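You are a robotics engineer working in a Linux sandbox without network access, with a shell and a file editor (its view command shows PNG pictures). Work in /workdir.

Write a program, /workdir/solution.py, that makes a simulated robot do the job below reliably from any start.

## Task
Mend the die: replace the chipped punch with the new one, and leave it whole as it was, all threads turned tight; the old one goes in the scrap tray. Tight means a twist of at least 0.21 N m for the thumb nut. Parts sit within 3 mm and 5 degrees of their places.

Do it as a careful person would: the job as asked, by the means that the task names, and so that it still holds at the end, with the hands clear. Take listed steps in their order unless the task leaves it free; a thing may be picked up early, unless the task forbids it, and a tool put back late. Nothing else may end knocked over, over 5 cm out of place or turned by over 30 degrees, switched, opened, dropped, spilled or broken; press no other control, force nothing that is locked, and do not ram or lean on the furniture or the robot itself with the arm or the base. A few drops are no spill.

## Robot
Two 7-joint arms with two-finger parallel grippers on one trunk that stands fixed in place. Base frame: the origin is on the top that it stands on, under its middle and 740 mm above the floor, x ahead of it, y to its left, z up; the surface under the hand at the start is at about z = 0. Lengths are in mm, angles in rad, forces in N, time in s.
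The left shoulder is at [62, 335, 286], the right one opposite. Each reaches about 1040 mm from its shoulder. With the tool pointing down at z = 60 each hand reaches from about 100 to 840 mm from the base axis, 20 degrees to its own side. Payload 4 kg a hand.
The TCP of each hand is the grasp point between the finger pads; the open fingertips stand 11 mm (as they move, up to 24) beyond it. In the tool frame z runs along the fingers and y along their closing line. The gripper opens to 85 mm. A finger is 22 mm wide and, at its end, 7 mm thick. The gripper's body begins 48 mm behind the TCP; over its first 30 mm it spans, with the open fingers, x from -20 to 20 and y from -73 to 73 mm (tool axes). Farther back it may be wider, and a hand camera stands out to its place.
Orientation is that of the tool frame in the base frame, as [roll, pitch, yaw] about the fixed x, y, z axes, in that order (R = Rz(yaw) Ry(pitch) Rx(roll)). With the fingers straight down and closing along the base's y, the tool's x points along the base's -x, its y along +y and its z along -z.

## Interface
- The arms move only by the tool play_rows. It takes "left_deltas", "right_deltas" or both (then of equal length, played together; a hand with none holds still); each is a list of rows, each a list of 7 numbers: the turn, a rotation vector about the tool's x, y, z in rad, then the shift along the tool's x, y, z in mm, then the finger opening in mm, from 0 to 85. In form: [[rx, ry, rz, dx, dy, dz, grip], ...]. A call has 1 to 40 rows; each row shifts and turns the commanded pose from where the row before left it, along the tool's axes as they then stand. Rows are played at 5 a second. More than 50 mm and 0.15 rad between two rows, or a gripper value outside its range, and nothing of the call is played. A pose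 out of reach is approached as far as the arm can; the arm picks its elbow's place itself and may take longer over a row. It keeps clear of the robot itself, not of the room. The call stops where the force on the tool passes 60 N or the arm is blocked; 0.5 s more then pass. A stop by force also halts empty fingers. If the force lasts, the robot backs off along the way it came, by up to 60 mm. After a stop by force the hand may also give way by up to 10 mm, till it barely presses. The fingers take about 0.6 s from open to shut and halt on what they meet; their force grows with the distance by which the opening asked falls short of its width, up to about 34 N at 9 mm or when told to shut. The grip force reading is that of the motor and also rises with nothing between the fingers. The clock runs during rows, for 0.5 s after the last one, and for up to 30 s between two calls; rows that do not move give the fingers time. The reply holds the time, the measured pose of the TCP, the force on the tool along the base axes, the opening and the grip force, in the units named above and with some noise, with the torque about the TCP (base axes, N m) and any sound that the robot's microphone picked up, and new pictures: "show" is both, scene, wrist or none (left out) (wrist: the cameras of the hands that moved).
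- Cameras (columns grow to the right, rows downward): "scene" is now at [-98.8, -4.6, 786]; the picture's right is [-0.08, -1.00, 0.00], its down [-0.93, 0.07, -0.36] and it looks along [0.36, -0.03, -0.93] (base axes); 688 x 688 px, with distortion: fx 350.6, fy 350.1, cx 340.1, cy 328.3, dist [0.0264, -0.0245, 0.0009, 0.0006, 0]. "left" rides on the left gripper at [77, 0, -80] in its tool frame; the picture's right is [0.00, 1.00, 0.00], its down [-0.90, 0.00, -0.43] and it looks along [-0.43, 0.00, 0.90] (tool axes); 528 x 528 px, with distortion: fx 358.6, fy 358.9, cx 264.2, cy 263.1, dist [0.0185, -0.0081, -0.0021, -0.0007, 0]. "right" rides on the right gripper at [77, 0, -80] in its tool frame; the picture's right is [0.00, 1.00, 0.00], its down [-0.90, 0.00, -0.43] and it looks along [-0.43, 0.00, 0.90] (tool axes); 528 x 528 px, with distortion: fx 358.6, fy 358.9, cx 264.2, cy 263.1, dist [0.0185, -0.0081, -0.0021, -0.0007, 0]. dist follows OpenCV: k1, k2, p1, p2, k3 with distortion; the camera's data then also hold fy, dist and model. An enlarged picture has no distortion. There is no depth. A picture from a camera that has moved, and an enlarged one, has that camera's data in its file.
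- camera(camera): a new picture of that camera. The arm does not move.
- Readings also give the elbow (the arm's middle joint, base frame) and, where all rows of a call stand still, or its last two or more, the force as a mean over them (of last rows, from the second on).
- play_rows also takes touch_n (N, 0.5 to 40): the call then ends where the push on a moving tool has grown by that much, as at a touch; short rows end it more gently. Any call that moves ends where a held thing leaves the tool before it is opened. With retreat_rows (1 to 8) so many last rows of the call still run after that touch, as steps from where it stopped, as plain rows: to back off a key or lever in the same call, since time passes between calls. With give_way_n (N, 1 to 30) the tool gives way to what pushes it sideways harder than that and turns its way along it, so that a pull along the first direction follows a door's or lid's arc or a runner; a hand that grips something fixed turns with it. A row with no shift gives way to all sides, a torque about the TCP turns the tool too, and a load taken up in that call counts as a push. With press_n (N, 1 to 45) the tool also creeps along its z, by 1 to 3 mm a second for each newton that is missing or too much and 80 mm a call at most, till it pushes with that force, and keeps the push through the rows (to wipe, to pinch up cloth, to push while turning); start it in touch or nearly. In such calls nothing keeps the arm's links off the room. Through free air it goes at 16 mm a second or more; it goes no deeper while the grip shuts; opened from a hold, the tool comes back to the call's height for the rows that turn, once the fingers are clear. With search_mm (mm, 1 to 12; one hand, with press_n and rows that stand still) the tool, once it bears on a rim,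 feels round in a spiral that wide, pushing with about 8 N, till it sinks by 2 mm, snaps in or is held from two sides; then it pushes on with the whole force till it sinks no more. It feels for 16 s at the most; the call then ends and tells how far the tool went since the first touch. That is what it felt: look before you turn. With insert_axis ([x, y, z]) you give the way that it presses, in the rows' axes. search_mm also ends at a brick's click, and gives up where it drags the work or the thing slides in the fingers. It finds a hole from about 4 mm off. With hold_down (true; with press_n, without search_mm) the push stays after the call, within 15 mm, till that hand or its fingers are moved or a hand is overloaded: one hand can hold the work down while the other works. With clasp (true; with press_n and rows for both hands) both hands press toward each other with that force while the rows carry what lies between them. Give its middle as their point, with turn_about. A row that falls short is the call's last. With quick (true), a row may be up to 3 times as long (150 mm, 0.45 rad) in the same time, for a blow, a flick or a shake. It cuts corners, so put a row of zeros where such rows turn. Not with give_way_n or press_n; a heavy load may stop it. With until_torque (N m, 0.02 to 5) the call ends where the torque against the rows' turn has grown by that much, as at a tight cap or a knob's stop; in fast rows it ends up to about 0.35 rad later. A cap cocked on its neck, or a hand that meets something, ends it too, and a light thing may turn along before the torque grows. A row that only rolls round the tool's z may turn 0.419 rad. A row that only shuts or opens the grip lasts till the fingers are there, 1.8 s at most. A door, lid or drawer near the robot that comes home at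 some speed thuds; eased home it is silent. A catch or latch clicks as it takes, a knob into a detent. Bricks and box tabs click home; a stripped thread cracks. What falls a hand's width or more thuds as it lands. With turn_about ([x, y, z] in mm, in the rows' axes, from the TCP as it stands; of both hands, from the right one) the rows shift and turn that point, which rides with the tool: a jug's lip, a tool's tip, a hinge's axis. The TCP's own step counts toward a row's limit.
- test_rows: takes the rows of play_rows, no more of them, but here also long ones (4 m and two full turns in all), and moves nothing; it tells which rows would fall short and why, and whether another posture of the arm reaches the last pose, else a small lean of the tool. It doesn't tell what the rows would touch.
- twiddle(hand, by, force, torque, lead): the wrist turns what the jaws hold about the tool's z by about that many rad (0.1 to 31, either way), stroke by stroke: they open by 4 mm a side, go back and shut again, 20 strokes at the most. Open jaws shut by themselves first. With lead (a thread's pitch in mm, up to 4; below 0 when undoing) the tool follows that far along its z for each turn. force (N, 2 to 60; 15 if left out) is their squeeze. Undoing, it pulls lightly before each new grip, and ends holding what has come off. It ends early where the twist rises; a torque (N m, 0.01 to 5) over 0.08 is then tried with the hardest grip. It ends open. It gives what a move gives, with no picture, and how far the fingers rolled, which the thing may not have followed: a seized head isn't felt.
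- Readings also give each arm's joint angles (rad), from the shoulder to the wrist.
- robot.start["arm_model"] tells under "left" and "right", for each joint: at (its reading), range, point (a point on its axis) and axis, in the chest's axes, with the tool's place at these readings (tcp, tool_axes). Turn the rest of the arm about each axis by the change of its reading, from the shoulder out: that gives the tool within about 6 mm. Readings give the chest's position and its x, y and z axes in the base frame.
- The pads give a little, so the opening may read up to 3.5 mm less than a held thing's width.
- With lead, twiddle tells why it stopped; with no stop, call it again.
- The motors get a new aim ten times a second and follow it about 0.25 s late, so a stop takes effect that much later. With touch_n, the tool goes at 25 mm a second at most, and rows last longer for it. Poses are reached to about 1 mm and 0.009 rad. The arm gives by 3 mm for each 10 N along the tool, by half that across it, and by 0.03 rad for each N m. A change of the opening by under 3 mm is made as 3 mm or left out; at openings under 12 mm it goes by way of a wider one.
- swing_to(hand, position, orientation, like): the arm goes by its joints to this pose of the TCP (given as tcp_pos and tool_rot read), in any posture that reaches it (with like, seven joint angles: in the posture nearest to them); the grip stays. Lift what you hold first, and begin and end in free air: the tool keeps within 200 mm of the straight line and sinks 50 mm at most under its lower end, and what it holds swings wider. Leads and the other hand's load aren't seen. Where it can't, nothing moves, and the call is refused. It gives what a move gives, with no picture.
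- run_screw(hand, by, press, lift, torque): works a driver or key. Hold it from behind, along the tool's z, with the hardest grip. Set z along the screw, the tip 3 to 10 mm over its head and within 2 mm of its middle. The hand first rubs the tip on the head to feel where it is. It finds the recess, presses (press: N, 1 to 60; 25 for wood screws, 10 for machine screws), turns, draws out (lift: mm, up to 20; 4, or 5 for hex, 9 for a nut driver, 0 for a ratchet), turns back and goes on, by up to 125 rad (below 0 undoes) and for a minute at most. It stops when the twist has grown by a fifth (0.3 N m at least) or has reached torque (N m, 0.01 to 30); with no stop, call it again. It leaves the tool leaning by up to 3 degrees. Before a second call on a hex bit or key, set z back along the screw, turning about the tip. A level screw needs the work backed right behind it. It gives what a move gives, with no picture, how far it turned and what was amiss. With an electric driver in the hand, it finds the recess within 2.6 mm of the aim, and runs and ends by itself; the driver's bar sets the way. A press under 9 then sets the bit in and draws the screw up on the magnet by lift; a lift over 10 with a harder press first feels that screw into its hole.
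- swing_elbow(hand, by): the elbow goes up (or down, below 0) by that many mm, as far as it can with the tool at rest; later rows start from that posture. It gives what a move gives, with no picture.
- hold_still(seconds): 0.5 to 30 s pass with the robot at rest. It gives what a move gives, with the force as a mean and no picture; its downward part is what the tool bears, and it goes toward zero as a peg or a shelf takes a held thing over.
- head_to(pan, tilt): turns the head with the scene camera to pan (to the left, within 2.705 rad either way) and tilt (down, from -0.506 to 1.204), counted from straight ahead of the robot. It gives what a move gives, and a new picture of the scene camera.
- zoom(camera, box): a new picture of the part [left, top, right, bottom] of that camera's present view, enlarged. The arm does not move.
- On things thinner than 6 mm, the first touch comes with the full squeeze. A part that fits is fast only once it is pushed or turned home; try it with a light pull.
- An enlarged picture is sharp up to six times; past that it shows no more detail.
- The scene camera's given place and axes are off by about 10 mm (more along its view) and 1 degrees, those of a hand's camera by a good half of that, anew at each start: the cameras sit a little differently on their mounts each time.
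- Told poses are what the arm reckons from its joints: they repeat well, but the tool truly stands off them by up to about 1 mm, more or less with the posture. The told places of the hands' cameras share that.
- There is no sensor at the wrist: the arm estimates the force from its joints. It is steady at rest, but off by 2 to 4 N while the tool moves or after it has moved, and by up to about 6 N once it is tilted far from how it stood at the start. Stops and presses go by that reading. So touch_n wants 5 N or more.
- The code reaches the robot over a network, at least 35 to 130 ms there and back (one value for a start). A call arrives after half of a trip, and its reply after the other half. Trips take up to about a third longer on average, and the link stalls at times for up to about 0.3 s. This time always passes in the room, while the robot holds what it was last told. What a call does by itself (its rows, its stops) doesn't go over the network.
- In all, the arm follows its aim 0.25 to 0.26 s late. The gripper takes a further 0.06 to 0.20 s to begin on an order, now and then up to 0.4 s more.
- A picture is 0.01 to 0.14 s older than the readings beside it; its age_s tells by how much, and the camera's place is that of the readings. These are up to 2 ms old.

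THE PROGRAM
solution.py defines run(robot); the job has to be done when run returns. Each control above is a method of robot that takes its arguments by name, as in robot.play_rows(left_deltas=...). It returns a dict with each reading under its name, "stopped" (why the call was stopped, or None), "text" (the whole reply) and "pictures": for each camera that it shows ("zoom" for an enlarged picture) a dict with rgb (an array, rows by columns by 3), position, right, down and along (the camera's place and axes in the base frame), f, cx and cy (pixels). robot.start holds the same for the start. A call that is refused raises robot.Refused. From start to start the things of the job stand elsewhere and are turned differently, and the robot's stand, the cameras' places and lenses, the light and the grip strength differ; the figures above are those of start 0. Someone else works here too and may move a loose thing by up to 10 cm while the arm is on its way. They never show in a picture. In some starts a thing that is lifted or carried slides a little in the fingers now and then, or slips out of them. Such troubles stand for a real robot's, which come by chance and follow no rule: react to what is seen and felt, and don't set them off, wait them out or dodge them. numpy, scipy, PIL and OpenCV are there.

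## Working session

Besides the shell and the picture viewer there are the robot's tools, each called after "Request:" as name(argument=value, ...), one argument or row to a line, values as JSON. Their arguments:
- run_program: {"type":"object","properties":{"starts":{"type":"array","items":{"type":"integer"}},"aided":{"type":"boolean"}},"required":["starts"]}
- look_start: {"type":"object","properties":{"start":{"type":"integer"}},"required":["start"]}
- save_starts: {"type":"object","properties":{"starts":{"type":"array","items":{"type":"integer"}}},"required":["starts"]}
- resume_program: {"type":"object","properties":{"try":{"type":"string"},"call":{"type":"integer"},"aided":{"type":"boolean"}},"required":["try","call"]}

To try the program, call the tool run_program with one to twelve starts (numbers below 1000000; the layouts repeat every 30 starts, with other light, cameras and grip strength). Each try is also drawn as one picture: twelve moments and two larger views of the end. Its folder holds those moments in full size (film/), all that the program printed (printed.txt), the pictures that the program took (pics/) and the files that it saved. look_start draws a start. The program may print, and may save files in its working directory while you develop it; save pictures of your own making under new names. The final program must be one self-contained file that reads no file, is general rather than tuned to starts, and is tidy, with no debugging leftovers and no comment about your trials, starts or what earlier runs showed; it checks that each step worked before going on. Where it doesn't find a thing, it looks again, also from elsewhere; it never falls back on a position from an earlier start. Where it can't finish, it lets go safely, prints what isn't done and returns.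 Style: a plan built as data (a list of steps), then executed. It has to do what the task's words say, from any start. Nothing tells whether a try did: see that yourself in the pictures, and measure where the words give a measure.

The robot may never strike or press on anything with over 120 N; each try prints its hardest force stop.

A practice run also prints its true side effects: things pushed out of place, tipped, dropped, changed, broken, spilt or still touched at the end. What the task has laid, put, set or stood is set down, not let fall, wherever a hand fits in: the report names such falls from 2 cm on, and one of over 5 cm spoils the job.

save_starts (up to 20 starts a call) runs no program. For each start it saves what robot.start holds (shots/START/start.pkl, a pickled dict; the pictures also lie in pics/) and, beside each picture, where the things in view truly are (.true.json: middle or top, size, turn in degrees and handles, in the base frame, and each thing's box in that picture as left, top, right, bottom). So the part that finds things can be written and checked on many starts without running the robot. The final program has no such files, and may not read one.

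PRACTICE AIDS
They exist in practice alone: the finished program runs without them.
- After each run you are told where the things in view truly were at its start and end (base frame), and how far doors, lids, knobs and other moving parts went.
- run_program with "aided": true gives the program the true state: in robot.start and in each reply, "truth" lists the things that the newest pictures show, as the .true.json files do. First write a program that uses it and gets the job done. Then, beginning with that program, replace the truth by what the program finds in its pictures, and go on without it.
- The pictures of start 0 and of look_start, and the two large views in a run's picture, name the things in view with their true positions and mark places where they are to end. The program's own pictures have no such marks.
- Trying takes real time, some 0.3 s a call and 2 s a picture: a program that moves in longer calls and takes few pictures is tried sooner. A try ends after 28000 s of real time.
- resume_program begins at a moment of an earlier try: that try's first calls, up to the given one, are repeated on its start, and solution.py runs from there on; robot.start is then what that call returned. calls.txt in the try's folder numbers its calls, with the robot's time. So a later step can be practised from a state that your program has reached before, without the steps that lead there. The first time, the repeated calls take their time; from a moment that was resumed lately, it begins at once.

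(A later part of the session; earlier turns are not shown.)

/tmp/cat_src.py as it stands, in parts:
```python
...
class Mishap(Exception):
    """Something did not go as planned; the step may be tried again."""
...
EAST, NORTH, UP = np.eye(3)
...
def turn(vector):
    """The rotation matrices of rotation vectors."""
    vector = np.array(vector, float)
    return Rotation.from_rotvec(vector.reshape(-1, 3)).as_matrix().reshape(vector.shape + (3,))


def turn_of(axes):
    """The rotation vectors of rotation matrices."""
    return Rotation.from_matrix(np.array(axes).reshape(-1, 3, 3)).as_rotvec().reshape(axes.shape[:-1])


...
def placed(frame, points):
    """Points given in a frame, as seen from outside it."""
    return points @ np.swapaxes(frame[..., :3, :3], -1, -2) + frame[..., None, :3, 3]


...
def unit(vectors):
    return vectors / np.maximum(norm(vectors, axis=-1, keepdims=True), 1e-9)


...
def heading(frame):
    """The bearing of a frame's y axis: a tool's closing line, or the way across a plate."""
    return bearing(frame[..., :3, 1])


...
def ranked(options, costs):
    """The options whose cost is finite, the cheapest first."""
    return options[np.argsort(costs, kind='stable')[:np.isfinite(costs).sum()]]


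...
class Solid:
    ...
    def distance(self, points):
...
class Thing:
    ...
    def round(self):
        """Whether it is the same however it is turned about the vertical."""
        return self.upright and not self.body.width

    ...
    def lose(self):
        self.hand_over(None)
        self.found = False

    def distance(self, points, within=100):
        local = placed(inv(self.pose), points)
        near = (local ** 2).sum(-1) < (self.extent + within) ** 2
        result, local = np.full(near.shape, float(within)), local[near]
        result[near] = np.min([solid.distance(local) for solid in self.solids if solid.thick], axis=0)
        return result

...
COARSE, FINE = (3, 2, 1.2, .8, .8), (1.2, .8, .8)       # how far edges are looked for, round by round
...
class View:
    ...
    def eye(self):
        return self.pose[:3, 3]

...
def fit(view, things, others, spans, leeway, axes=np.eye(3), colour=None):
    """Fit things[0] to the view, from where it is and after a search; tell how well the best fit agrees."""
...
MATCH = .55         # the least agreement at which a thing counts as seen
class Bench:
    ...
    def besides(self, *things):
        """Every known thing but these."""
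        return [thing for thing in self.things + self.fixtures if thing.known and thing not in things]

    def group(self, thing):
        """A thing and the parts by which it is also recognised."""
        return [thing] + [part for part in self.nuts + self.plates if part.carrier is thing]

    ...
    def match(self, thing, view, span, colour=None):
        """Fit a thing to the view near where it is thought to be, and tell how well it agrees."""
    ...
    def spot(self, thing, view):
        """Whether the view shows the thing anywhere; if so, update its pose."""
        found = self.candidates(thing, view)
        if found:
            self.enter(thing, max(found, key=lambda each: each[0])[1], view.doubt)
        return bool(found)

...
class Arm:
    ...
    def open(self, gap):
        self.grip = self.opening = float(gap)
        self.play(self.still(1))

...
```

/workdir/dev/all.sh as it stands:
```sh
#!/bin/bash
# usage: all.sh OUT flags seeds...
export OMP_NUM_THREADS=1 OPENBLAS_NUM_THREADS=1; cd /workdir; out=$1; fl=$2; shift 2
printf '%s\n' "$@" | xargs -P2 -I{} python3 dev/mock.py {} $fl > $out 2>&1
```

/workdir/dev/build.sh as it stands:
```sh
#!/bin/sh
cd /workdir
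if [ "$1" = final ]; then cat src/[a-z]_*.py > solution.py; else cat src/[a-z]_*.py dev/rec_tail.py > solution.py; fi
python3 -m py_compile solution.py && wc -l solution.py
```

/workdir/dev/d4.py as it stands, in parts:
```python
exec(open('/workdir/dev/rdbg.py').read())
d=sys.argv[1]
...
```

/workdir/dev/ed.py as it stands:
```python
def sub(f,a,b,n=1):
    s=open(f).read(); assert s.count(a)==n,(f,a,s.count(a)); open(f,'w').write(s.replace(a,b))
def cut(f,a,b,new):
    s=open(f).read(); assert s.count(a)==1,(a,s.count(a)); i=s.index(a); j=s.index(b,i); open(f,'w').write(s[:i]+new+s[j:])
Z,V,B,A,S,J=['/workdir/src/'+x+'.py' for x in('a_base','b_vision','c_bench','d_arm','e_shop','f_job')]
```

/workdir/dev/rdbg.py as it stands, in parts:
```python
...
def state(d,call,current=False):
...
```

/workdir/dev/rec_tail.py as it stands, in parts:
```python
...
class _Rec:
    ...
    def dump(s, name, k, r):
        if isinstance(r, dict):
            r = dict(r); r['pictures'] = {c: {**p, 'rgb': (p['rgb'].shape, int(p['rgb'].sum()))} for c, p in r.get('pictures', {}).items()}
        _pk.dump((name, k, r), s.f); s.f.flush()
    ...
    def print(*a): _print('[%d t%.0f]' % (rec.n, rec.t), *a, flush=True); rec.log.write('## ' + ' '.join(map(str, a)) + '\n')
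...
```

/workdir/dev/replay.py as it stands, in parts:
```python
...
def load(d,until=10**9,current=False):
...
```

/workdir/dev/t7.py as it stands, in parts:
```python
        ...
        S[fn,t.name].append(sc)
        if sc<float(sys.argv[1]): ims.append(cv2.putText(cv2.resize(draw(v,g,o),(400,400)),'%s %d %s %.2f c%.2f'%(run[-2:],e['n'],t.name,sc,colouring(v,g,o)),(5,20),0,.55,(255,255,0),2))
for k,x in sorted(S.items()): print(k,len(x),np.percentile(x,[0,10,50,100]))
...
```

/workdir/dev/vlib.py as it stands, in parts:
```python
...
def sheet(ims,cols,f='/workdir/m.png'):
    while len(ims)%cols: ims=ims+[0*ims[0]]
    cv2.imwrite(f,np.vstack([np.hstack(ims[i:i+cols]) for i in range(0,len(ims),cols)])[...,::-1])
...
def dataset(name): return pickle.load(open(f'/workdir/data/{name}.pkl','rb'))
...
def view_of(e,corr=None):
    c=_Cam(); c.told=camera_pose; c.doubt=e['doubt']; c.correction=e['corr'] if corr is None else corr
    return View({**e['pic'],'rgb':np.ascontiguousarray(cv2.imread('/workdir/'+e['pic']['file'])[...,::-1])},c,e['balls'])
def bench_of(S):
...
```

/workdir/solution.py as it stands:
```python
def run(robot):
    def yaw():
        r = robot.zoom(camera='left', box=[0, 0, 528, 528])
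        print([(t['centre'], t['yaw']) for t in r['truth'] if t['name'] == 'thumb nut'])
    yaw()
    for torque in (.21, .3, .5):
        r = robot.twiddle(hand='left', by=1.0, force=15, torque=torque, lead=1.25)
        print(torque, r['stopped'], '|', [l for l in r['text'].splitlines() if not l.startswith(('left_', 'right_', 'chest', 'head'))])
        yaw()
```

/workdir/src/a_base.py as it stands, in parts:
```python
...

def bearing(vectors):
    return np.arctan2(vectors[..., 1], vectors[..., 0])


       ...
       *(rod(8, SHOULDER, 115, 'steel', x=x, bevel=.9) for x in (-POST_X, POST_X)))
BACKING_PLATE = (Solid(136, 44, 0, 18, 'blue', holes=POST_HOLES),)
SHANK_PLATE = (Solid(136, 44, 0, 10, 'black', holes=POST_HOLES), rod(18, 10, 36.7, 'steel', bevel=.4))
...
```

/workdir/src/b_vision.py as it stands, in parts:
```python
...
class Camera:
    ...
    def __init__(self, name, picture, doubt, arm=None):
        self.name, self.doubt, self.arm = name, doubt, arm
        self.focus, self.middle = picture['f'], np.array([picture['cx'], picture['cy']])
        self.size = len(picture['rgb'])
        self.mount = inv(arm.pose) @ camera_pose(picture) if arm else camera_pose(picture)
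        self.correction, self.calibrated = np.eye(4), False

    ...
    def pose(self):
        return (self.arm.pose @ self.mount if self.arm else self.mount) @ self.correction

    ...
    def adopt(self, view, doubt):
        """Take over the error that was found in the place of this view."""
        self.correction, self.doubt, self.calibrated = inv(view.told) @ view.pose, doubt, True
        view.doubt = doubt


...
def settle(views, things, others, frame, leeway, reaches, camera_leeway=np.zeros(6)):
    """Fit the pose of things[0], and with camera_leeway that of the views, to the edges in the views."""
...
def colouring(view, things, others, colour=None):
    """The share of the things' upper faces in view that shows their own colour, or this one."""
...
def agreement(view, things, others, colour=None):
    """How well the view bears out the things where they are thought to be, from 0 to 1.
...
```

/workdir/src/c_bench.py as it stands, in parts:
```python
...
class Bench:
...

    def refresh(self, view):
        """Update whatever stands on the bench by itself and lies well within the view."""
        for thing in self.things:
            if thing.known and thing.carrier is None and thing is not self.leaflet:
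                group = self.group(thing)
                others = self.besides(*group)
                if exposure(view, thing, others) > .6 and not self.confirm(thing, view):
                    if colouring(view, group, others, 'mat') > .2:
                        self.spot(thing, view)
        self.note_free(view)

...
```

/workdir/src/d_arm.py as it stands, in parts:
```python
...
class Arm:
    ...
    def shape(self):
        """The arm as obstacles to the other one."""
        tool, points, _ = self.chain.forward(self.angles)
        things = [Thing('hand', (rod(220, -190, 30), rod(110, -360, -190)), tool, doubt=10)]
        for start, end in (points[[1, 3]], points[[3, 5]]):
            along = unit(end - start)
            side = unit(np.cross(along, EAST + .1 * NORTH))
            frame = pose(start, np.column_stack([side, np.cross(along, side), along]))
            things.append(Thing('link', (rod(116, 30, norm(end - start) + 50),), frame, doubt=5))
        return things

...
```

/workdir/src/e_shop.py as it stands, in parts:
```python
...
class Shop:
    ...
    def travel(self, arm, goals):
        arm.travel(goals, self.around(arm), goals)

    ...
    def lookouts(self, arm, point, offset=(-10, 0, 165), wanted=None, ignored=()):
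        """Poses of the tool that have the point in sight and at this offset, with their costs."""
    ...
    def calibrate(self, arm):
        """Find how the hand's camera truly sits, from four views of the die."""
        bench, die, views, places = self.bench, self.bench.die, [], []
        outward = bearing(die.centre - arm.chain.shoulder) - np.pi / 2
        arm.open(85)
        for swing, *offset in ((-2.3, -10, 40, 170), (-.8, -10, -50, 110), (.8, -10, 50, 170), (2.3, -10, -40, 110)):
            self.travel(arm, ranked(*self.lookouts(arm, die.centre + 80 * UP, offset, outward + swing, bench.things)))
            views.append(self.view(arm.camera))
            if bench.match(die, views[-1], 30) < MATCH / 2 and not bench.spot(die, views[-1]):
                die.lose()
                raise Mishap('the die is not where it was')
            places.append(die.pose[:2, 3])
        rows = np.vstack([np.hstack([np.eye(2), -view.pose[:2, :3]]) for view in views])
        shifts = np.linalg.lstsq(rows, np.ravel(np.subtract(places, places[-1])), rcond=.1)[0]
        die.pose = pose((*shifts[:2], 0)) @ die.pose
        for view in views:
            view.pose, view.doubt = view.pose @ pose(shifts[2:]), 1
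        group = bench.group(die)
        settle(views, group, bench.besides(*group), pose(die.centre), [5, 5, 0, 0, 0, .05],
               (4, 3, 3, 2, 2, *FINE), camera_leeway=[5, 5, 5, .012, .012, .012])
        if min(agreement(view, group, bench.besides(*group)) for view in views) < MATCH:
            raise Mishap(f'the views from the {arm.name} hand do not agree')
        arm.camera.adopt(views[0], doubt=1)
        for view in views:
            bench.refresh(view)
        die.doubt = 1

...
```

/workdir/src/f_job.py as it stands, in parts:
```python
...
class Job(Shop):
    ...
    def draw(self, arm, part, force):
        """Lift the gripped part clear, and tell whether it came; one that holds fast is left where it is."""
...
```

```bash
cd /workdir; sed -i "s/'left'/'right'/g" solution.py; cat solution.py
```

```text
def run(robot):
    def yaw():
        r = robot.zoom(camera='right', box=[0, 0, 528, 528])
        print([(t['centre'], t['yaw']) for t in r['truth'] if t['name'] == 'thumb nut'])
    yaw()
    for torque in (.21, .3, .5):
        r = robot.twiddle(hand='right', by=1.0, force=15, torque=torque, lead=1.25)
        print(torque, r['stopped'], '|', [l for l in r['text'].splitlines() if not l.startswith(('left_', 'right_', 'chest', 'head'))])
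        yaw()
```

Request:
resume_program(
  try="021_start173",
  call=1031,
  aided=true,
)

```text
start 173: the program ran to its end; ended at 1583 s after 7 calls; force stops 0; side effects: none; picture: runs/022_start173/film.png
truly, at the start (base frame, mm): die base middle [107.0, -149.0, 57.0], turned 80.0 degrees; punch plate middle [107.0, -149.0, 65.0], turned 80.0 degrees; punch middle [39.0, 192.0, 22.0], turned -33.0 degrees; backing plate middle [107.0, -149.0, 79.0], turned 80.0 degrees; shank plate middle [107.0, -149.0, 106.0], turned 80.0 degrees; thumb nut middle [97.0, -200.0, 105.0], turned 80.0 degrees; thumb nut middle [116.0, -98.0, 105.0], turned 80.0 degrees; scrap tray top [211.0, 98.0, 4.0], turned 127.0 degrees
truly, at the end (base frame, mm): die base middle [106.0, -148.0, 57.0], turned 79.0 degrees; punch plate middle [106.0, -148.0, 65.0], turned 79.0 degrees; backing plate middle [107.0, -148.0, 79.0], turned 79.0 degrees; shank plate middle [107.0, -149.0, 106.0], turned 79.0 degrees; thumb nut middle [97.0, -200.0, 105.0], turned 139.0 degrees; thumb nut middle [116.0, -97.0, 105.0], turned 152.0 degrees; chipped punch middle [223.0, 81.0, 26.0], turned 112.0 degrees; scrap tray top [211.0, 98.0, 4.0], turned 127.0 degrees; scrap tray middle [211.0, 98.0, 13.0], turned 127.0 degrees; leaflet middle [-227.0, -167.0, 133.0], turned 70.0 degrees
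[([97.0, -200.0, 105.0], 139.0), ([116.0, -97.0, 105.0], 151.0)]
0.21 the twist at the wrist rose to the torque asked for | ['t: 1560.2', 'fingers rolled: 0.035', 'strokes: 2', 'stopped: the twist at the wrist rose to the torque asked for']
[([97.0, -200.0, 105.0], 139.0), ([116.0, -97.0, 105.0], 157.0)]
0.3 the twist at the wrist rose to the torque asked for | ['t: 1571.7', 'fingers rolled: 0.017', 'strokes: 2', 'stopped: the twist at the wrist rose to the torque asked for']
[([97.0, -200.0, 105.0], 139.0), ([116.0, -97.0, 105.0], 157.0)]
0.5 the twist at the wrist rose to the torque asked for | ['t: 1583.2', 'fingers rolled: 0.017', 'strokes: 2', 'stopped: the twist at the wrist rose to the torque asked for']
[([97.0, -200.0, 105.0], 139.0), ([116.0, -97.0, 105.0], 152.0)]
```

```bash
cd /workdir; dev/build.sh; export OMP_NUM_THREADS=1 OPENBLAS_NUM_THREADS=1
cat > dev/d5.py <<'E'
exec(open('/workdir/dev/rdbg.py').read())
ims=[]
for a in sys.argv[1:]:
    d,c=a.split(':'); m,job,rb,fr=state(d,int(c)); f=fr['calibrate']; b=job.bench; g=f['group']; o=b.besides(*g)
    print(' die',b.die.pose[:3,3],'%.1f'%np.degrees(m.heading(b.die.pose)-np.pi/2),'true',[(t['centre'],t['yaw']) for t in rb.truth if t['name']=='die base'],'places',np.round(f['places'],1).tolist(),'shifts',f['shifts'])
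    for v in f['views']:
        s=m.agreement(v,g,o); ims.append(cv2.putText(cv2.resize(m.draw(v,g,o),(400,400)),'%s %.2f c%.2f'%(a[-9:],s,m.colouring(v,g,o)),(5,20),0,.6,(255,255,0),2))
m.sheet(ims,4)
E
python3 dev/d5.py 021_start153:24 021_start153:40 020_start141:26 | cut -c1-300
```

```text
1886 solution.py
halt 24   the views from the left hand do not agree
 die [181.5  -96.04   0.  ] -38.0 true [([179.0, -96.0, 57.0], -38.0)] places [[181.7, -98.2], [187.0, -94.2], [186.1, -93.6], [175.8, -101.1]] shifts [ 6.86  4.27  3.12 -2.25 -1.06]
halt 40   the views from the left hand do not agree
 die [179.29 -96.62   0.  ] -36.1 true [([179.0, -96.0, 57.0], -38.0)] places [[181.4, -96.7], [182.8, -89.6], [176.6, -95.5], [177.4, -101.9]] shifts [ 2.17  6.   -0.72 -4.1  -1.95]
halt 26   the views from the left hand do not agree
 die [147.2  -68.35   0.  ] 84.7 true [([150.0, -70.0, 57.0], 84.0)] places [[147.9, -69.5], [146.4, -70.1], [144.7, -68.7], [143.4, -68.7]] shifts [ 2.2  -0.59  0.63 -0.76 -0.36]
```

View /workdir/m.png

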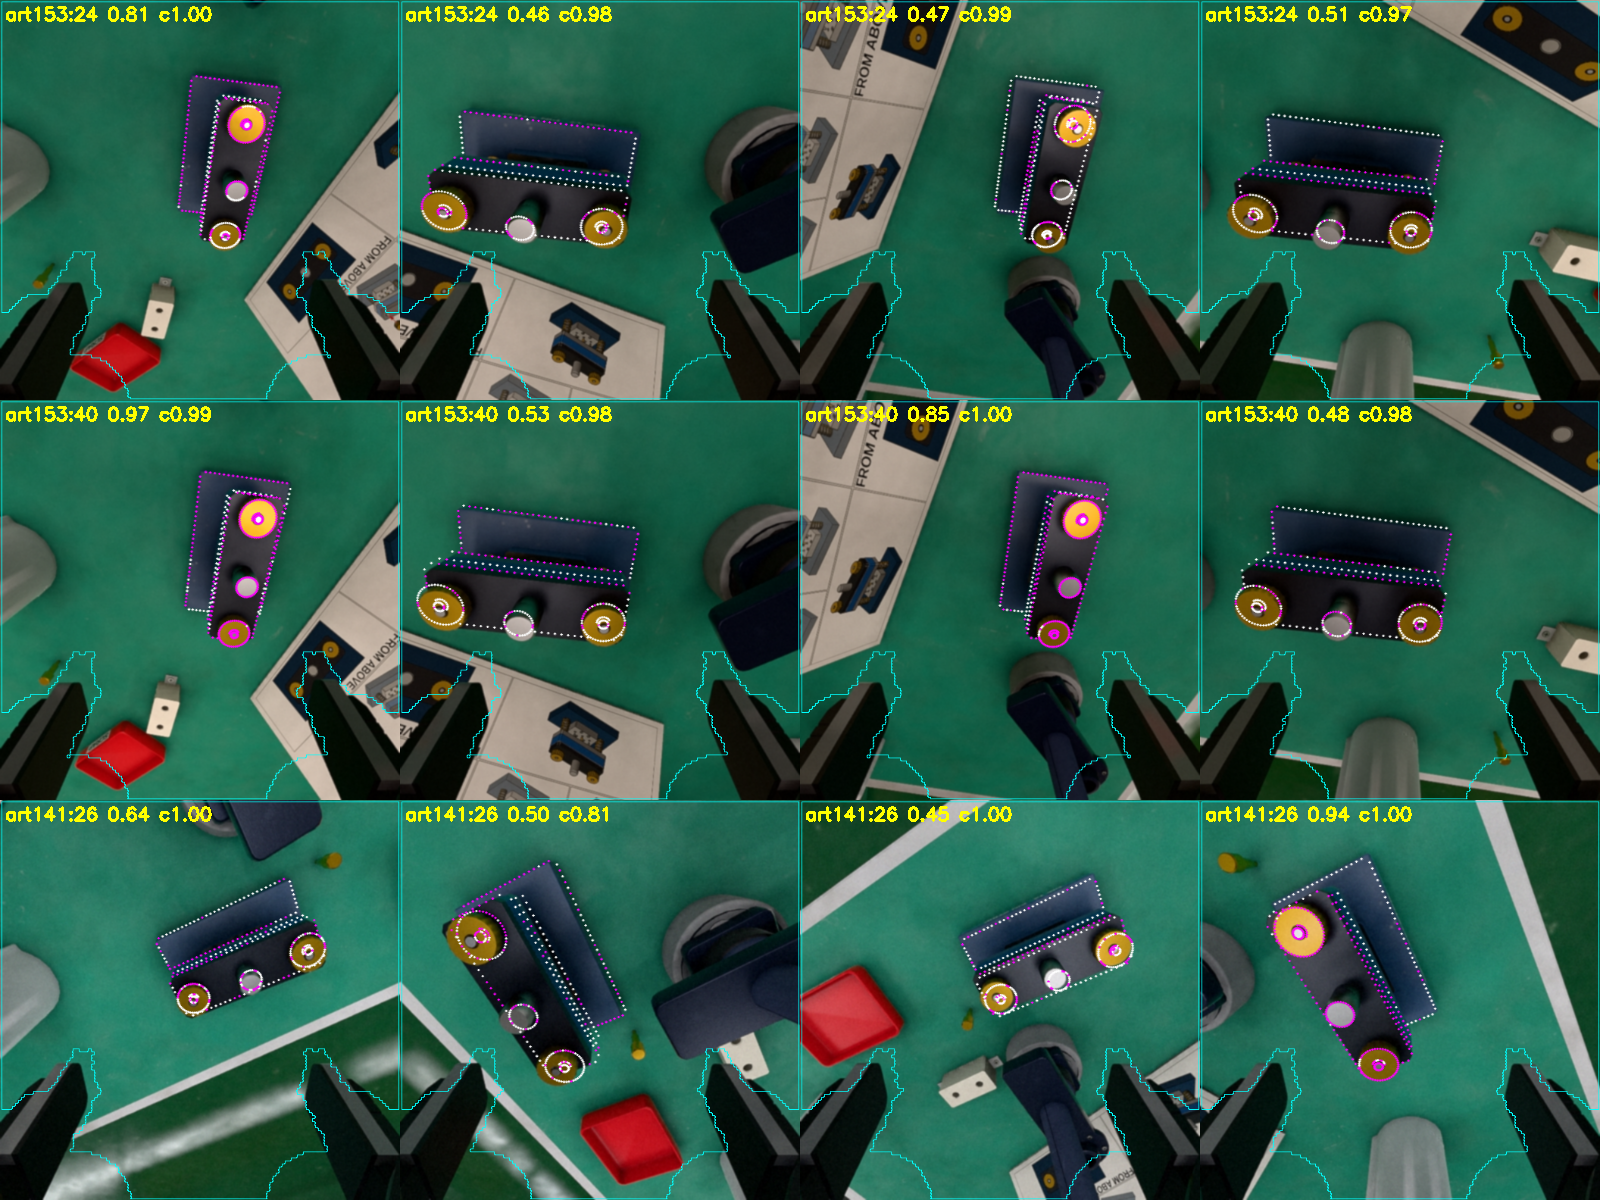

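```bash
cd /workdir; export OMP_NUM_THREADS=1 OPENBLAS_NUM_THREADS=1; (ls -d runs/021_* | xargs -P2 -n1 python3 dev/harvest.py) 2>&1 | tail -2
cat > dev/calsets.py <<'E'
exec(open('/workdir/dev/vlib.py').read())
out=[]
for f in sorted(glob.glob('data/0*.pkl')):
    run=os.path.basename(f)[:-4]
    if run<'016': continue
    D=dataset(run)
    for h in('left','right'):
        C=[e for e in D if e['cam']==h and e['fn'].startswith('calibrate')]; later=[e for e in D if e['cam']==h and e['doubt']<2]
        if len(C)<4 or len(C)%4 or not later: continue
        for i in range(0,len(C),4): out.append(dict(run=run,h=h,views=C[i:i+4],corr=later[0]['corr'],die=later[0]['before']['things']['die']['pose'],last=i+4==len(C)))
pickle.dump(out,open('dev/calsets.pkl','wb'))
A=np.array([np.r_[c['corr'][:3,3],turn_of(c['corr'][:3,:3])*100] for c in out if c['last']]); print(len(out),len(A),'sd',A.std(0),'max',np.abs(A).max(0))
for c in out:
    if not c['last']: print(c['run'],c['h'],c['corr'][:3,3],turn_of(c['corr'][:3,:3])*100)
E
python3 dev/calsets.py
```

```text
DIVERGED at 802 play_rows swing_to
runs/021_start153 154
117 113 sd [3.34 3.61 6.44 0.65 0.6  0.68] max [10.62  9.68 16.44  2.1   1.89  2.14]
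020_start141 left [ 2.42 -0.77  9.51] [ 0.56 -0.43 -0.19]
021_start153 left [ 1.03 -5.49  9.85] [ 0.67 -0.27  1.57]
021_start153 left [ 1.03 -5.49  9.85] [ 0.67 -0.27  1.57]
021_start153 left [ 1.03 -5.49  9.85] [ 0.67 -0.27  1.57]
```

```bash
cd /workdir; export OMP_NUM_THREADS=1 OPENBLAS_NUM_THREADS=1
cat > dev/t15.py <<'E'
exec(open('/workdir/dev/vlib.py').read())
import multiprocessing as mp
SETS=pickle.load(open('dev/calsets.pkl','rb'))
def old(bench,views):
    die=bench.die; places=[]
    for v in views:
        if bench.match(die,v,30)<MATCH/2 and not bench.spot(die,v): return -1
        places.append(die.pose[:2,3])
    rows=np.vstack([np.hstack([np.eye(2),-v.pose[:2,:3]]) for v in views])
    shifts=np.linalg.lstsq(rows,np.ravel(np.subtract(places,places[-1])),rcond=.1)[0]
    die.pose=pose((*shifts[:2],0))@die.pose
    for v in views: v.pose,v.doubt=v.pose@pose(shifts[2:]),1
    g=bench.group(die)
    settle(views,g,bench.besides(*g),pose(die.centre),[5,5,0,0,0,.05],(4,3,3,2,2,*FINE),camera_leeway=[5,5,5,.012,.012,.012])
    return min(agreement(v,g,bench.besides(*g)) for v in views)
def new(bench,views):
    die=bench.die; places=[]; g=bench.group(die); o=bench.besides(*g)
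    for v in views:
        if bench.match(die,v,30)<MATCH/2 and not bench.spot(die,v): return -1
        level=die.pose; along=unit(die.centre+70*UP-v.eye); side=unit(np.cross(along,v.pose[:3,1])); axes=np.column_stack([side,np.cross(along,side),along])
        v.doubt=1
        fit(v,g,o,[4,4,21,0,0,0],[3,3,5,.01,.01,.03],axes)
        places.append(placed(die.pose,70*UP[None])[0]); die.pose=level
    rows=np.vstack([np.hstack([np.eye(3)[:,:2],-v.pose[:3,:3]]) for v in views])
    shifts=np.linalg.lstsq(rows,np.ravel(places-placed(die.pose,70*UP[None])),rcond=.1)[0]
    die.pose=pose((*shifts[:2],0))@die.pose
    for v in views: v.pose,v.doubt=v.pose@pose(shifts[2:]),1
    settle(views,g,o,pose(die.centre),[5,5,0,0,0,.05],(4,3,3,2,2,*FINE),camera_leeway=[5,5,5,.012,.012,.012])
    return min(agreement(v,g,o) for v in views)
exec(open('dev/t15b.py').read()) if os.path.exists('dev/t15b.py') else None
def one(i):
    c=SETS[i]; r=np.random.default_rng(i); err=pose(r.normal(0,1,3)*np.array([3.4,3.6,6.5])*1.5,turn(r.normal(0,.0065*1.5,3))) if c['last'] else inv(c['corr']); out=[]
    for f in sys.argv[1].split(','):
        b=bench_of(c['views'][0]['before']); views=[view_of(e,c['corr']@err) for e in c['views']]; t=time.time()
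        s=globals()[f](b,views); d=inv(c['corr'])@inv(views[0].told)@views[0].pose
        out.append((s,norm(placed(d,np.array([[0,0,120.]]))[0]-(0,0,120)),time.time()-t))
    return out,np.r_[err[:3,3],100*turn_of(err[:3,:3])]
idx=[i for i in range(len(SETS)) if i%int(sys.argv[2])==0 or not SETS[i]['last']]
R=mp.Pool(2).map(one,idx,1); A=np.array([r[0] for r in R])
for k,f in enumerate(sys.argv[1].split(',')):
    a=A[:,k]; ok=a[:,0]>MATCH; print(f,'n',len(a),'pass',ok.sum(),'lost',(a[:,0]<0).sum(),'pass but off>.7',(ok&(a[:,1]>.7)).sum(),'score',np.percentile(a[ok,0],[0,5,50]),'err',np.percentile(a[ok,1],[50,95,100]),'time %.1f'%a[:,2].mean())
for i,r,a in zip(idx,R,A):
    if a[-1,0]<.7 or a[-1,1]>.7: print(i,SETS[i]['run'],SETS[i]['h'],r[1].round(1),a[:,:2].round(2).tolist())
E
time python3 dev/t15.py old,new 1 | cut -c1-200
```

```text
old n 117 pass 109 lost 0 pass but off>.7 45 score [0.57 0.8  0.92] err [ 0.47  1.51 15.25] time 1.2
new n 117 pass 117 lost 0 pass but off>.7 43 score [0.74 0.81 0.92] err [0.43 1.32 1.73] time 1.7
21 016_start56 right [  1.8   8.2 -17.4   1.6  -0.   -0.8] [[0.5, 23.73], [0.98, 0.8]]
64 019_start101 left [ -2.7  -1.  -14.    0.6   1.3   1.2] [[0.96, 1.16], [0.95, 1.17]]
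66 019_start103 left [ 2.8 -2.9 -4.8 -1.  -1.3 -1.5] [[0.97, 1.51], [0.97, 1.49]]
67 019_start103 right [-2.9  0.1 -1.1 -0.4  1.4  0.8] [[0.92, 0.78], [0.95, 0.77]]
68 019_start108 left [9.5 4.7 6.9 0.  1.3 0.8] [[0.91, 1.33], [0.9, 1.3]]
69 019_start108 right [ 3.6  1.8 26.  -1.  -1.6  1. ] [[0.45, 16.07], [0.99, 0.85]]
70 019_start111 left [-0.4 -5.5  8.8 -0.4  1.4 -1.4] [[0.94, 1.3], [0.94, 1.3]]
71 019_start111 right [ 0.2  2.8 -1.1 -0.1  0.5  0.5] [[0.94, 0.84], [0.95, 0.83]]
72 019_start113 left [-5.1 -0.2  5.7 -1.6 -1.4 -0.9] [[0.82, 1.37], [0.82, 1.4]]
74 019_start115 left [ 1.3  1.1  7.2 -0.2 -0.8 -0.3] [[0.93, 1.17], [0.92, 1.2]]
75 019_start115 right [-5.7  2.1  4.   0.4  0.5  0. ] [[0.86, 0.78], [0.85, 0.78]]
76 019_start134 left [-2.9  9.5  9.6  0.5  1.  -1.5] [[0.92, 1.14], [0.92, 1.12]]
77 019_start134 right [ 2.2 -3.1 25.9 -1.6  0.6 -0.1] [[0.31, 10.49], [0.8, 0.96]]
78 019_start90 left [-3.5  2.1 -3.7 -1.1  0.7 -0.3] [[0.87, 0.92], [0.85, 0.91]]
80 019_start91 left [ 4.9 -2.2 -5.7 -1.2 -1.1  2.5] [[0.9, 0.71], [0.9, 0.71]]
82 019_start92 left [ 8.8  5.5 10.8 -0.9 -0.6 -0.7] [[0.89, 0.9], [0.89, 0.91]]
83 019_start92 right [-7.5 -2.3 -0.4  0.4 -1.   1.2] [[0.92, 0.89], [0.91, 0.9]]
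84 019_start93 left [ -7.9  -2.  -23.1   1.   -1.2  -0.2] [[0.9, 0.96], [0.9, 0.77]]
86 019_start97 left [-8.4 -1.4  6.5  0.7 -0.8  0.5] [[0.88, 0.97], [0.88, 0.97]]
87 019_start97 right [ 2.5 -0.7  4.7  1.5 -0.7 -0.6] [[0.79, 1.34], [0.78, 1.35]]
88 020_start120 left [ -3.7  -2.9 -10.3   0.4  -0.4   0.9] [[0.93, 1.77], [0.9, 1.72]]
89 020_start120 right [-2.6 -1.5 10.5  0.3  0.9  0.3] [[0.91, 0.93], [0.91, 0.94]]
90 020_start122 left [ 9.3 -2.6 -1.1  0.5 -0.3  0. ] [[0.95, 0.89], [0.95, 0.91]]
91 020_start122 right [  0.6   3.9 -12.8  -0.5   0.6  -0.2] [[0.81, 0.94], [0.81, 0.92]]
92 020_start126 left [-12.5  -5.5 -13.2  -1.3  -0.4   1.1] [[0.97, 1.51], [0.97, 1.47]]
94 020_start127 left [ 5.2  2.8 -6.5  0.2  0.3 -0.1] [[0.91, 0.79], [0.9, 0.77]]
96 020_start131 left [-4.6  7.7 -8.  -1.8 -0.4  1.6] [[0.91, 1.03], [0.91, 1.03]]
97 020_start131 right [-1.3  6.3 -4.2 -1.  -1.2 -0.9] [[0.93, 0.74], [0.91, 0.71]]
98 020_start133 left [-5.5 -6.7  5.5  0.7  0.4  1. ] [[0.93, 1.31], [0.94, 1.29]]
99 020_start133 right [ 0.4 -2.5  0.5  0.7 -1.7  1.6] [[0.98, 0.84], [0.98, 0.8]]
100 020_start138 left [-5.9  1.6  7.6  0.5 -0.9  1. ] [[0.93, 0.94], [0.93, 0.91]]
101 020_start138 right [ -4.  -11.    5.9   0.7  -0.3   0.4] [[0.95, 1.2], [0.95, 1.19]]
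103 020_start141 left [-2.5  0.7 -9.5 -0.6  0.4  0.2] [[0.95, 0.98], [0.95, 0.98]]
104 020_start141 left [ 2.9  3.  -6.1 -0.   0.   0.1] [[0.99, 0.92], [0.98, 0.92]]
105 020_start141 right [-0.3  6.7 19.4 -0.1 -0.2  1. ] [[0.9, 1.35], [0.94, 1.12]]
106 020_start143 left [ 4.5  1.8  4.8 -0.2  0.9 -1.5] [[0.87, 1.3], [0.85, 1.31]]
107 020_start145 left [  1.9 -10.2  -0.4   1.7  -1.5   0.6] [[0.86, 0.87], [0.86, 0.91]]
108 020_start145 right [14.9  0.3 19.6 -1.2  0.7  1.1] [[0.83, 1.21], [0.89, 0.82]]
109 020_start164 left [ 4.2  6.   0.  -1.2  0.7  0.4] [[0.92, 1.17], [0.91, 1.15]]
111 021_start153 left [-1.   5.4 -9.9 -0.7  0.3 -1.6] [[0.49, 1.99], [0.88, 0.73]]
112 021_start153 left [-1.   5.4 -9.9 -0.7  0.3 -1.6] [[0.93, 0.89], [0.92, 0.89]]
114 021_start153 right [-4.3  1.1 -8.7  0.9  1.2  0.2] [[0.94, 0.78], [0.93, 0.74]]
115 021_start173 left [  5.2 -10.6  -7.1   0.9   0.   -0.9] [[0.97, 1.76], [0.96, 1.73]]
real	2m54.603s
user	5m34.240s
sys	0m1.029s
```

```bash
cd /workdir; export OMP_NUM_THREADS=1 OPENBLAS_NUM_THREADS=1; python3 - <<'E'
exec(open('dev/ed.py').read())
sub(Z,'''def bearing(vectors):''','''def axes_along(vector):
    """Axes whose z runs along the vector."""
    along = unit(vector)
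    side = unit(np.cross(along, np.eye(3)[np.abs(along).argmin()]))
    return np.column_stack([side, np.cross(along, side), along])


def bearing(vectors):''')
sub(A,'''            along = unit(end - start)
            side = unit(np.cross(along, EAST + .1 * NORTH))
            frame = pose(start, np.column_stack([side, np.cross(along, side), along]))
''','''            frame = pose(start, axes_along(end - start))
''')
sub(B,'''    def refresh(self, view):''','''    def sight_die(self, view):
        """Where the middle of the die seems to be, going by its size for its distance."""
        die, group = self.die, self.group(self.die)
        if self.match(die, view, 30) < MATCH / 2 and not self.spot(die, view):
            die.lose()
            raise Mishap('the die is not where it was')
        standing, view.doubt = die.pose, 1
        sight = axes_along(placed(standing, DIE_MIDDLE)[0] - view.eye)
        fit(view, group, self.besides(*group), [4, 4, 21, 0, 0, 0], [3, 3, 5, .01, .01, .03], sight)
        seeming, die.pose = placed(die.pose, DIE_MIDDLE)[0], standing
        return seeming

    def reconcile(self, views, sighted):
        """Fit the die and the one error in the places of these views together; tell whether they then agree."""
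        die, group = self.die, self.group(self.die)
        others = self.besides(*group)
        rows = np.vstack([np.column_stack([EAST, NORTH, -view.pose[:3, :3]]) for view in views])
        shifts = np.linalg.lstsq(rows, np.ravel(sighted - placed(die.pose, DIE_MIDDLE)), rcond=.1)[0]
        die.pose = pose((*shifts[:2], 0)) @ die.pose
        for view in views:
            view.pose = view.pose @ pose(shifts[2:])
        settle(views, group, others, pose(die.centre), [5, 5, 0, 0, 0, .05], (4, 3, 3, 2, 2, *FINE),
               camera_leeway=[5, 5, 5, .012, .012, .012])
        return min(agreement(view, group, others) for view in views) > MATCH

    def refresh(self, view):''')
sub(Z,"BACKING_PLATE = (","DIE_MIDDLE = np.array([[0, 0, 70]])\nBACKING_PLATE = (")
cut(S,"        bench, die, views, places = self.bench","        arm.camera.adopt(views[0], doubt=1)","""        bench, die, views, sighted = self.bench, self.bench.die, [], []
        outward = bearing(die.centre - arm.chain.shoulder) - np.pi / 2
        arm.open(85)
        for swing, *offset in ((-2.3, -10, 40, 170), (-.8, -10, -50, 110), (.8, -10, 50, 170), (2.3, -10, -40, 110)):
            self.travel(arm, ranked(*self.lookouts(arm, die.centre + 80 * UP, offset, outward + swing, bench.things)))
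            views.append(self.view(arm.camera))
            sighted.append(bench.sight_die(views[-1]))
        if not bench.reconcile(views, sighted):
            raise Mishap(f'the views from the {arm.name} hand do not agree')
""")
E
cat > dev/t15b.py <<'E'
def cur(bench,views):
    try: s=[bench.sight_die(v) for v in views]
    except Mishap: return -1
    bench.reconcile(views,s); g=bench.group(bench.die)
    return min(agreement(v,g,bench.besides(*g)) for v in views)
E
python3 dev/t15.py cur 1 | head -1;  dev/all.sh /tmp/a.txt -t0 23 5; cut -c1-200 /tmp/a.txt
```

```text
cur n 117 pass 116 lost 0 pass but off>.7 43 score [0.74 0.8  0.92] err [0.44 1.34 1.77] time 1.6
5 ok [] t 1307 real 69 {'zoom': 153, 'swing': 76, 'test': 52, 'play': 528} [(730, 'blocked first nut')] []
23 ok [] t 1430 real 70 {'zoom': 162, 'swing': 91, 'test': 54, 'play': 609} [(1166, 'blocked second nut')] []
```

```bash
cd /workdir; export OMP_NUM_THREADS=1 OPENBLAS_NUM_THREADS=1
cat >> dev/t15b.py <<'E'
def twice(bench,views):
    for _ in range(2):
        try: s=[bench.sight_die(v) for v in views]
        except Mishap: return -1
        if bench.reconcile(views,s): break
    g=bench.group(bench.die)
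    return min(agreement(v,g,bench.besides(*g)) for v in views)
E
sed -i 's/if a\[-1,0\]<.7 or a\[-1,1\]>.7:/if a[:,0].min()<.7 or a[-1,1]>2:/; s/default_rng(i)/default_rng(i+1000*int(os.environ.get("S",0)))/' dev/t15.py; python3 dev/t15.py cur,twice 1 | cut -c1-200;  S=1 python3 dev/t15.py cur,twice 1 | cut -c1-200
```

```text
cur n 117 pass 116 lost 0 pass but off>.7 43 score [0.74 0.8  0.92] err [0.44 1.34 1.77] time 1.6
twice n 117 pass 117 lost 0 pass but off>.7 43 score [0.74 0.8  0.92] err [0.42 1.34 1.77] time 1.6
47 018_start70 right [ -3.4   0.5 -18.5  -1.9  -1.4  -0.8] [[0.38, 5.19], [0.91, 0.22]]
cur n 117 pass 117 lost 0 pass but off>.7 42 score [0.71 0.81 0.92] err [0.39 1.32 1.8 ] time 1.6
twice n 117 pass 117 lost 0 pass but off>.7 42 score [0.71 0.81 0.92] err [0.39 1.32 1.8 ] time 1.6
```

```bash
cd /workdir; export OMP_NUM_THREADS=1 OPENBLAS_NUM_THREADS=1; python3 - <<'E'
exec(open('dev/ed.py').read())
sub(B,"    def reconcile(self, views, sighted):","    def reconcile(self, views):")
sub(B,"""        others = self.besides(*group)
        rows = np.vstack([np.column_stack""","""        sighted, others = [self.sight_die(view) for view in views], self.besides(*group)
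        rows = np.vstack([np.column_stack""")
sub(S,"bench, die, views, sighted = self.bench, self.bench.die, [], []","bench, die, views = self.bench, self.bench.die, []")
sub(S,"""            sighted.append(bench.sight_die(views[-1]))
        if not bench.reconcile(views, sighted):
""","""        if not any(bench.reconcile(views) for _ in range(2)):
""")
E
cat > dev/t15b.py <<'E'
def cur(bench,views):
    try: any(bench.reconcile(views) for _ in range(2))
    except Mishap: return -1
    g=bench.group(bench.die)
    return min(agreement(v,g,bench.besides(*g)) for v in views)
E
S=2 python3 dev/t15.py cur 1 | cut -c1-200; dev/all.sh /tmp/a.txt -t1 32 33 35 36; cut -c1-300 /tmp/a.txt; dev/build.sh
```

```text
cur n 117 pass 117 lost 0 pass but off>.7 44 score [0.55 0.81 0.92] err [0.43 1.41 3.64] time 1.6
99 020_start133 right [  4.5   5.6 -12.5  -0.2   0.8   1.5] [[0.55, 3.64]]
32 ok [] t 1194 real 66 {'zoom': 139, 'swing': 75, 'test': 52, 'play': 433} [(33, 'moved die [49.47 44.16]')] []
33 ok [] t 1224 real 68 {'zoom': 139, 'swing': 81, 'test': 56, 'play': 425} [(28, 'moved die [ 34.73 -13.9 ]')] []
35 ok [] t 1309 real 69 {'zoom': 149, 'swing': 87, 'test': 54, 'play': 516} [(33, 'moved die [-29.73 -29.45]')] []
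36 ok [] t 1260 real 69 {'zoom': 139, 'swing': 111, 'test': 56, 'play': 413} [(35, 'moved die [61.1  11.49]')] []
1905 solution.py
```

```bash
cd /workdir; export OMP_NUM_THREADS=1 OPENBLAS_NUM_THREADS=1; python3 - <<'E'
exec(open('dev/ed.py').read())
sub(B,"for view in views) > MATCH\n","for view in views) > 1.15 * MATCH\n")
E
S=2 python3 dev/t15.py cur 1 | cut -c1-200; cp -r src old/src_v8; dev/build.sh
```

```text
cur n 117 pass 117 lost 0 pass but off>.7 44 score [0.72 0.81 0.92] err [0.43 1.37 1.86] time 1.6
1905 solution.py
```

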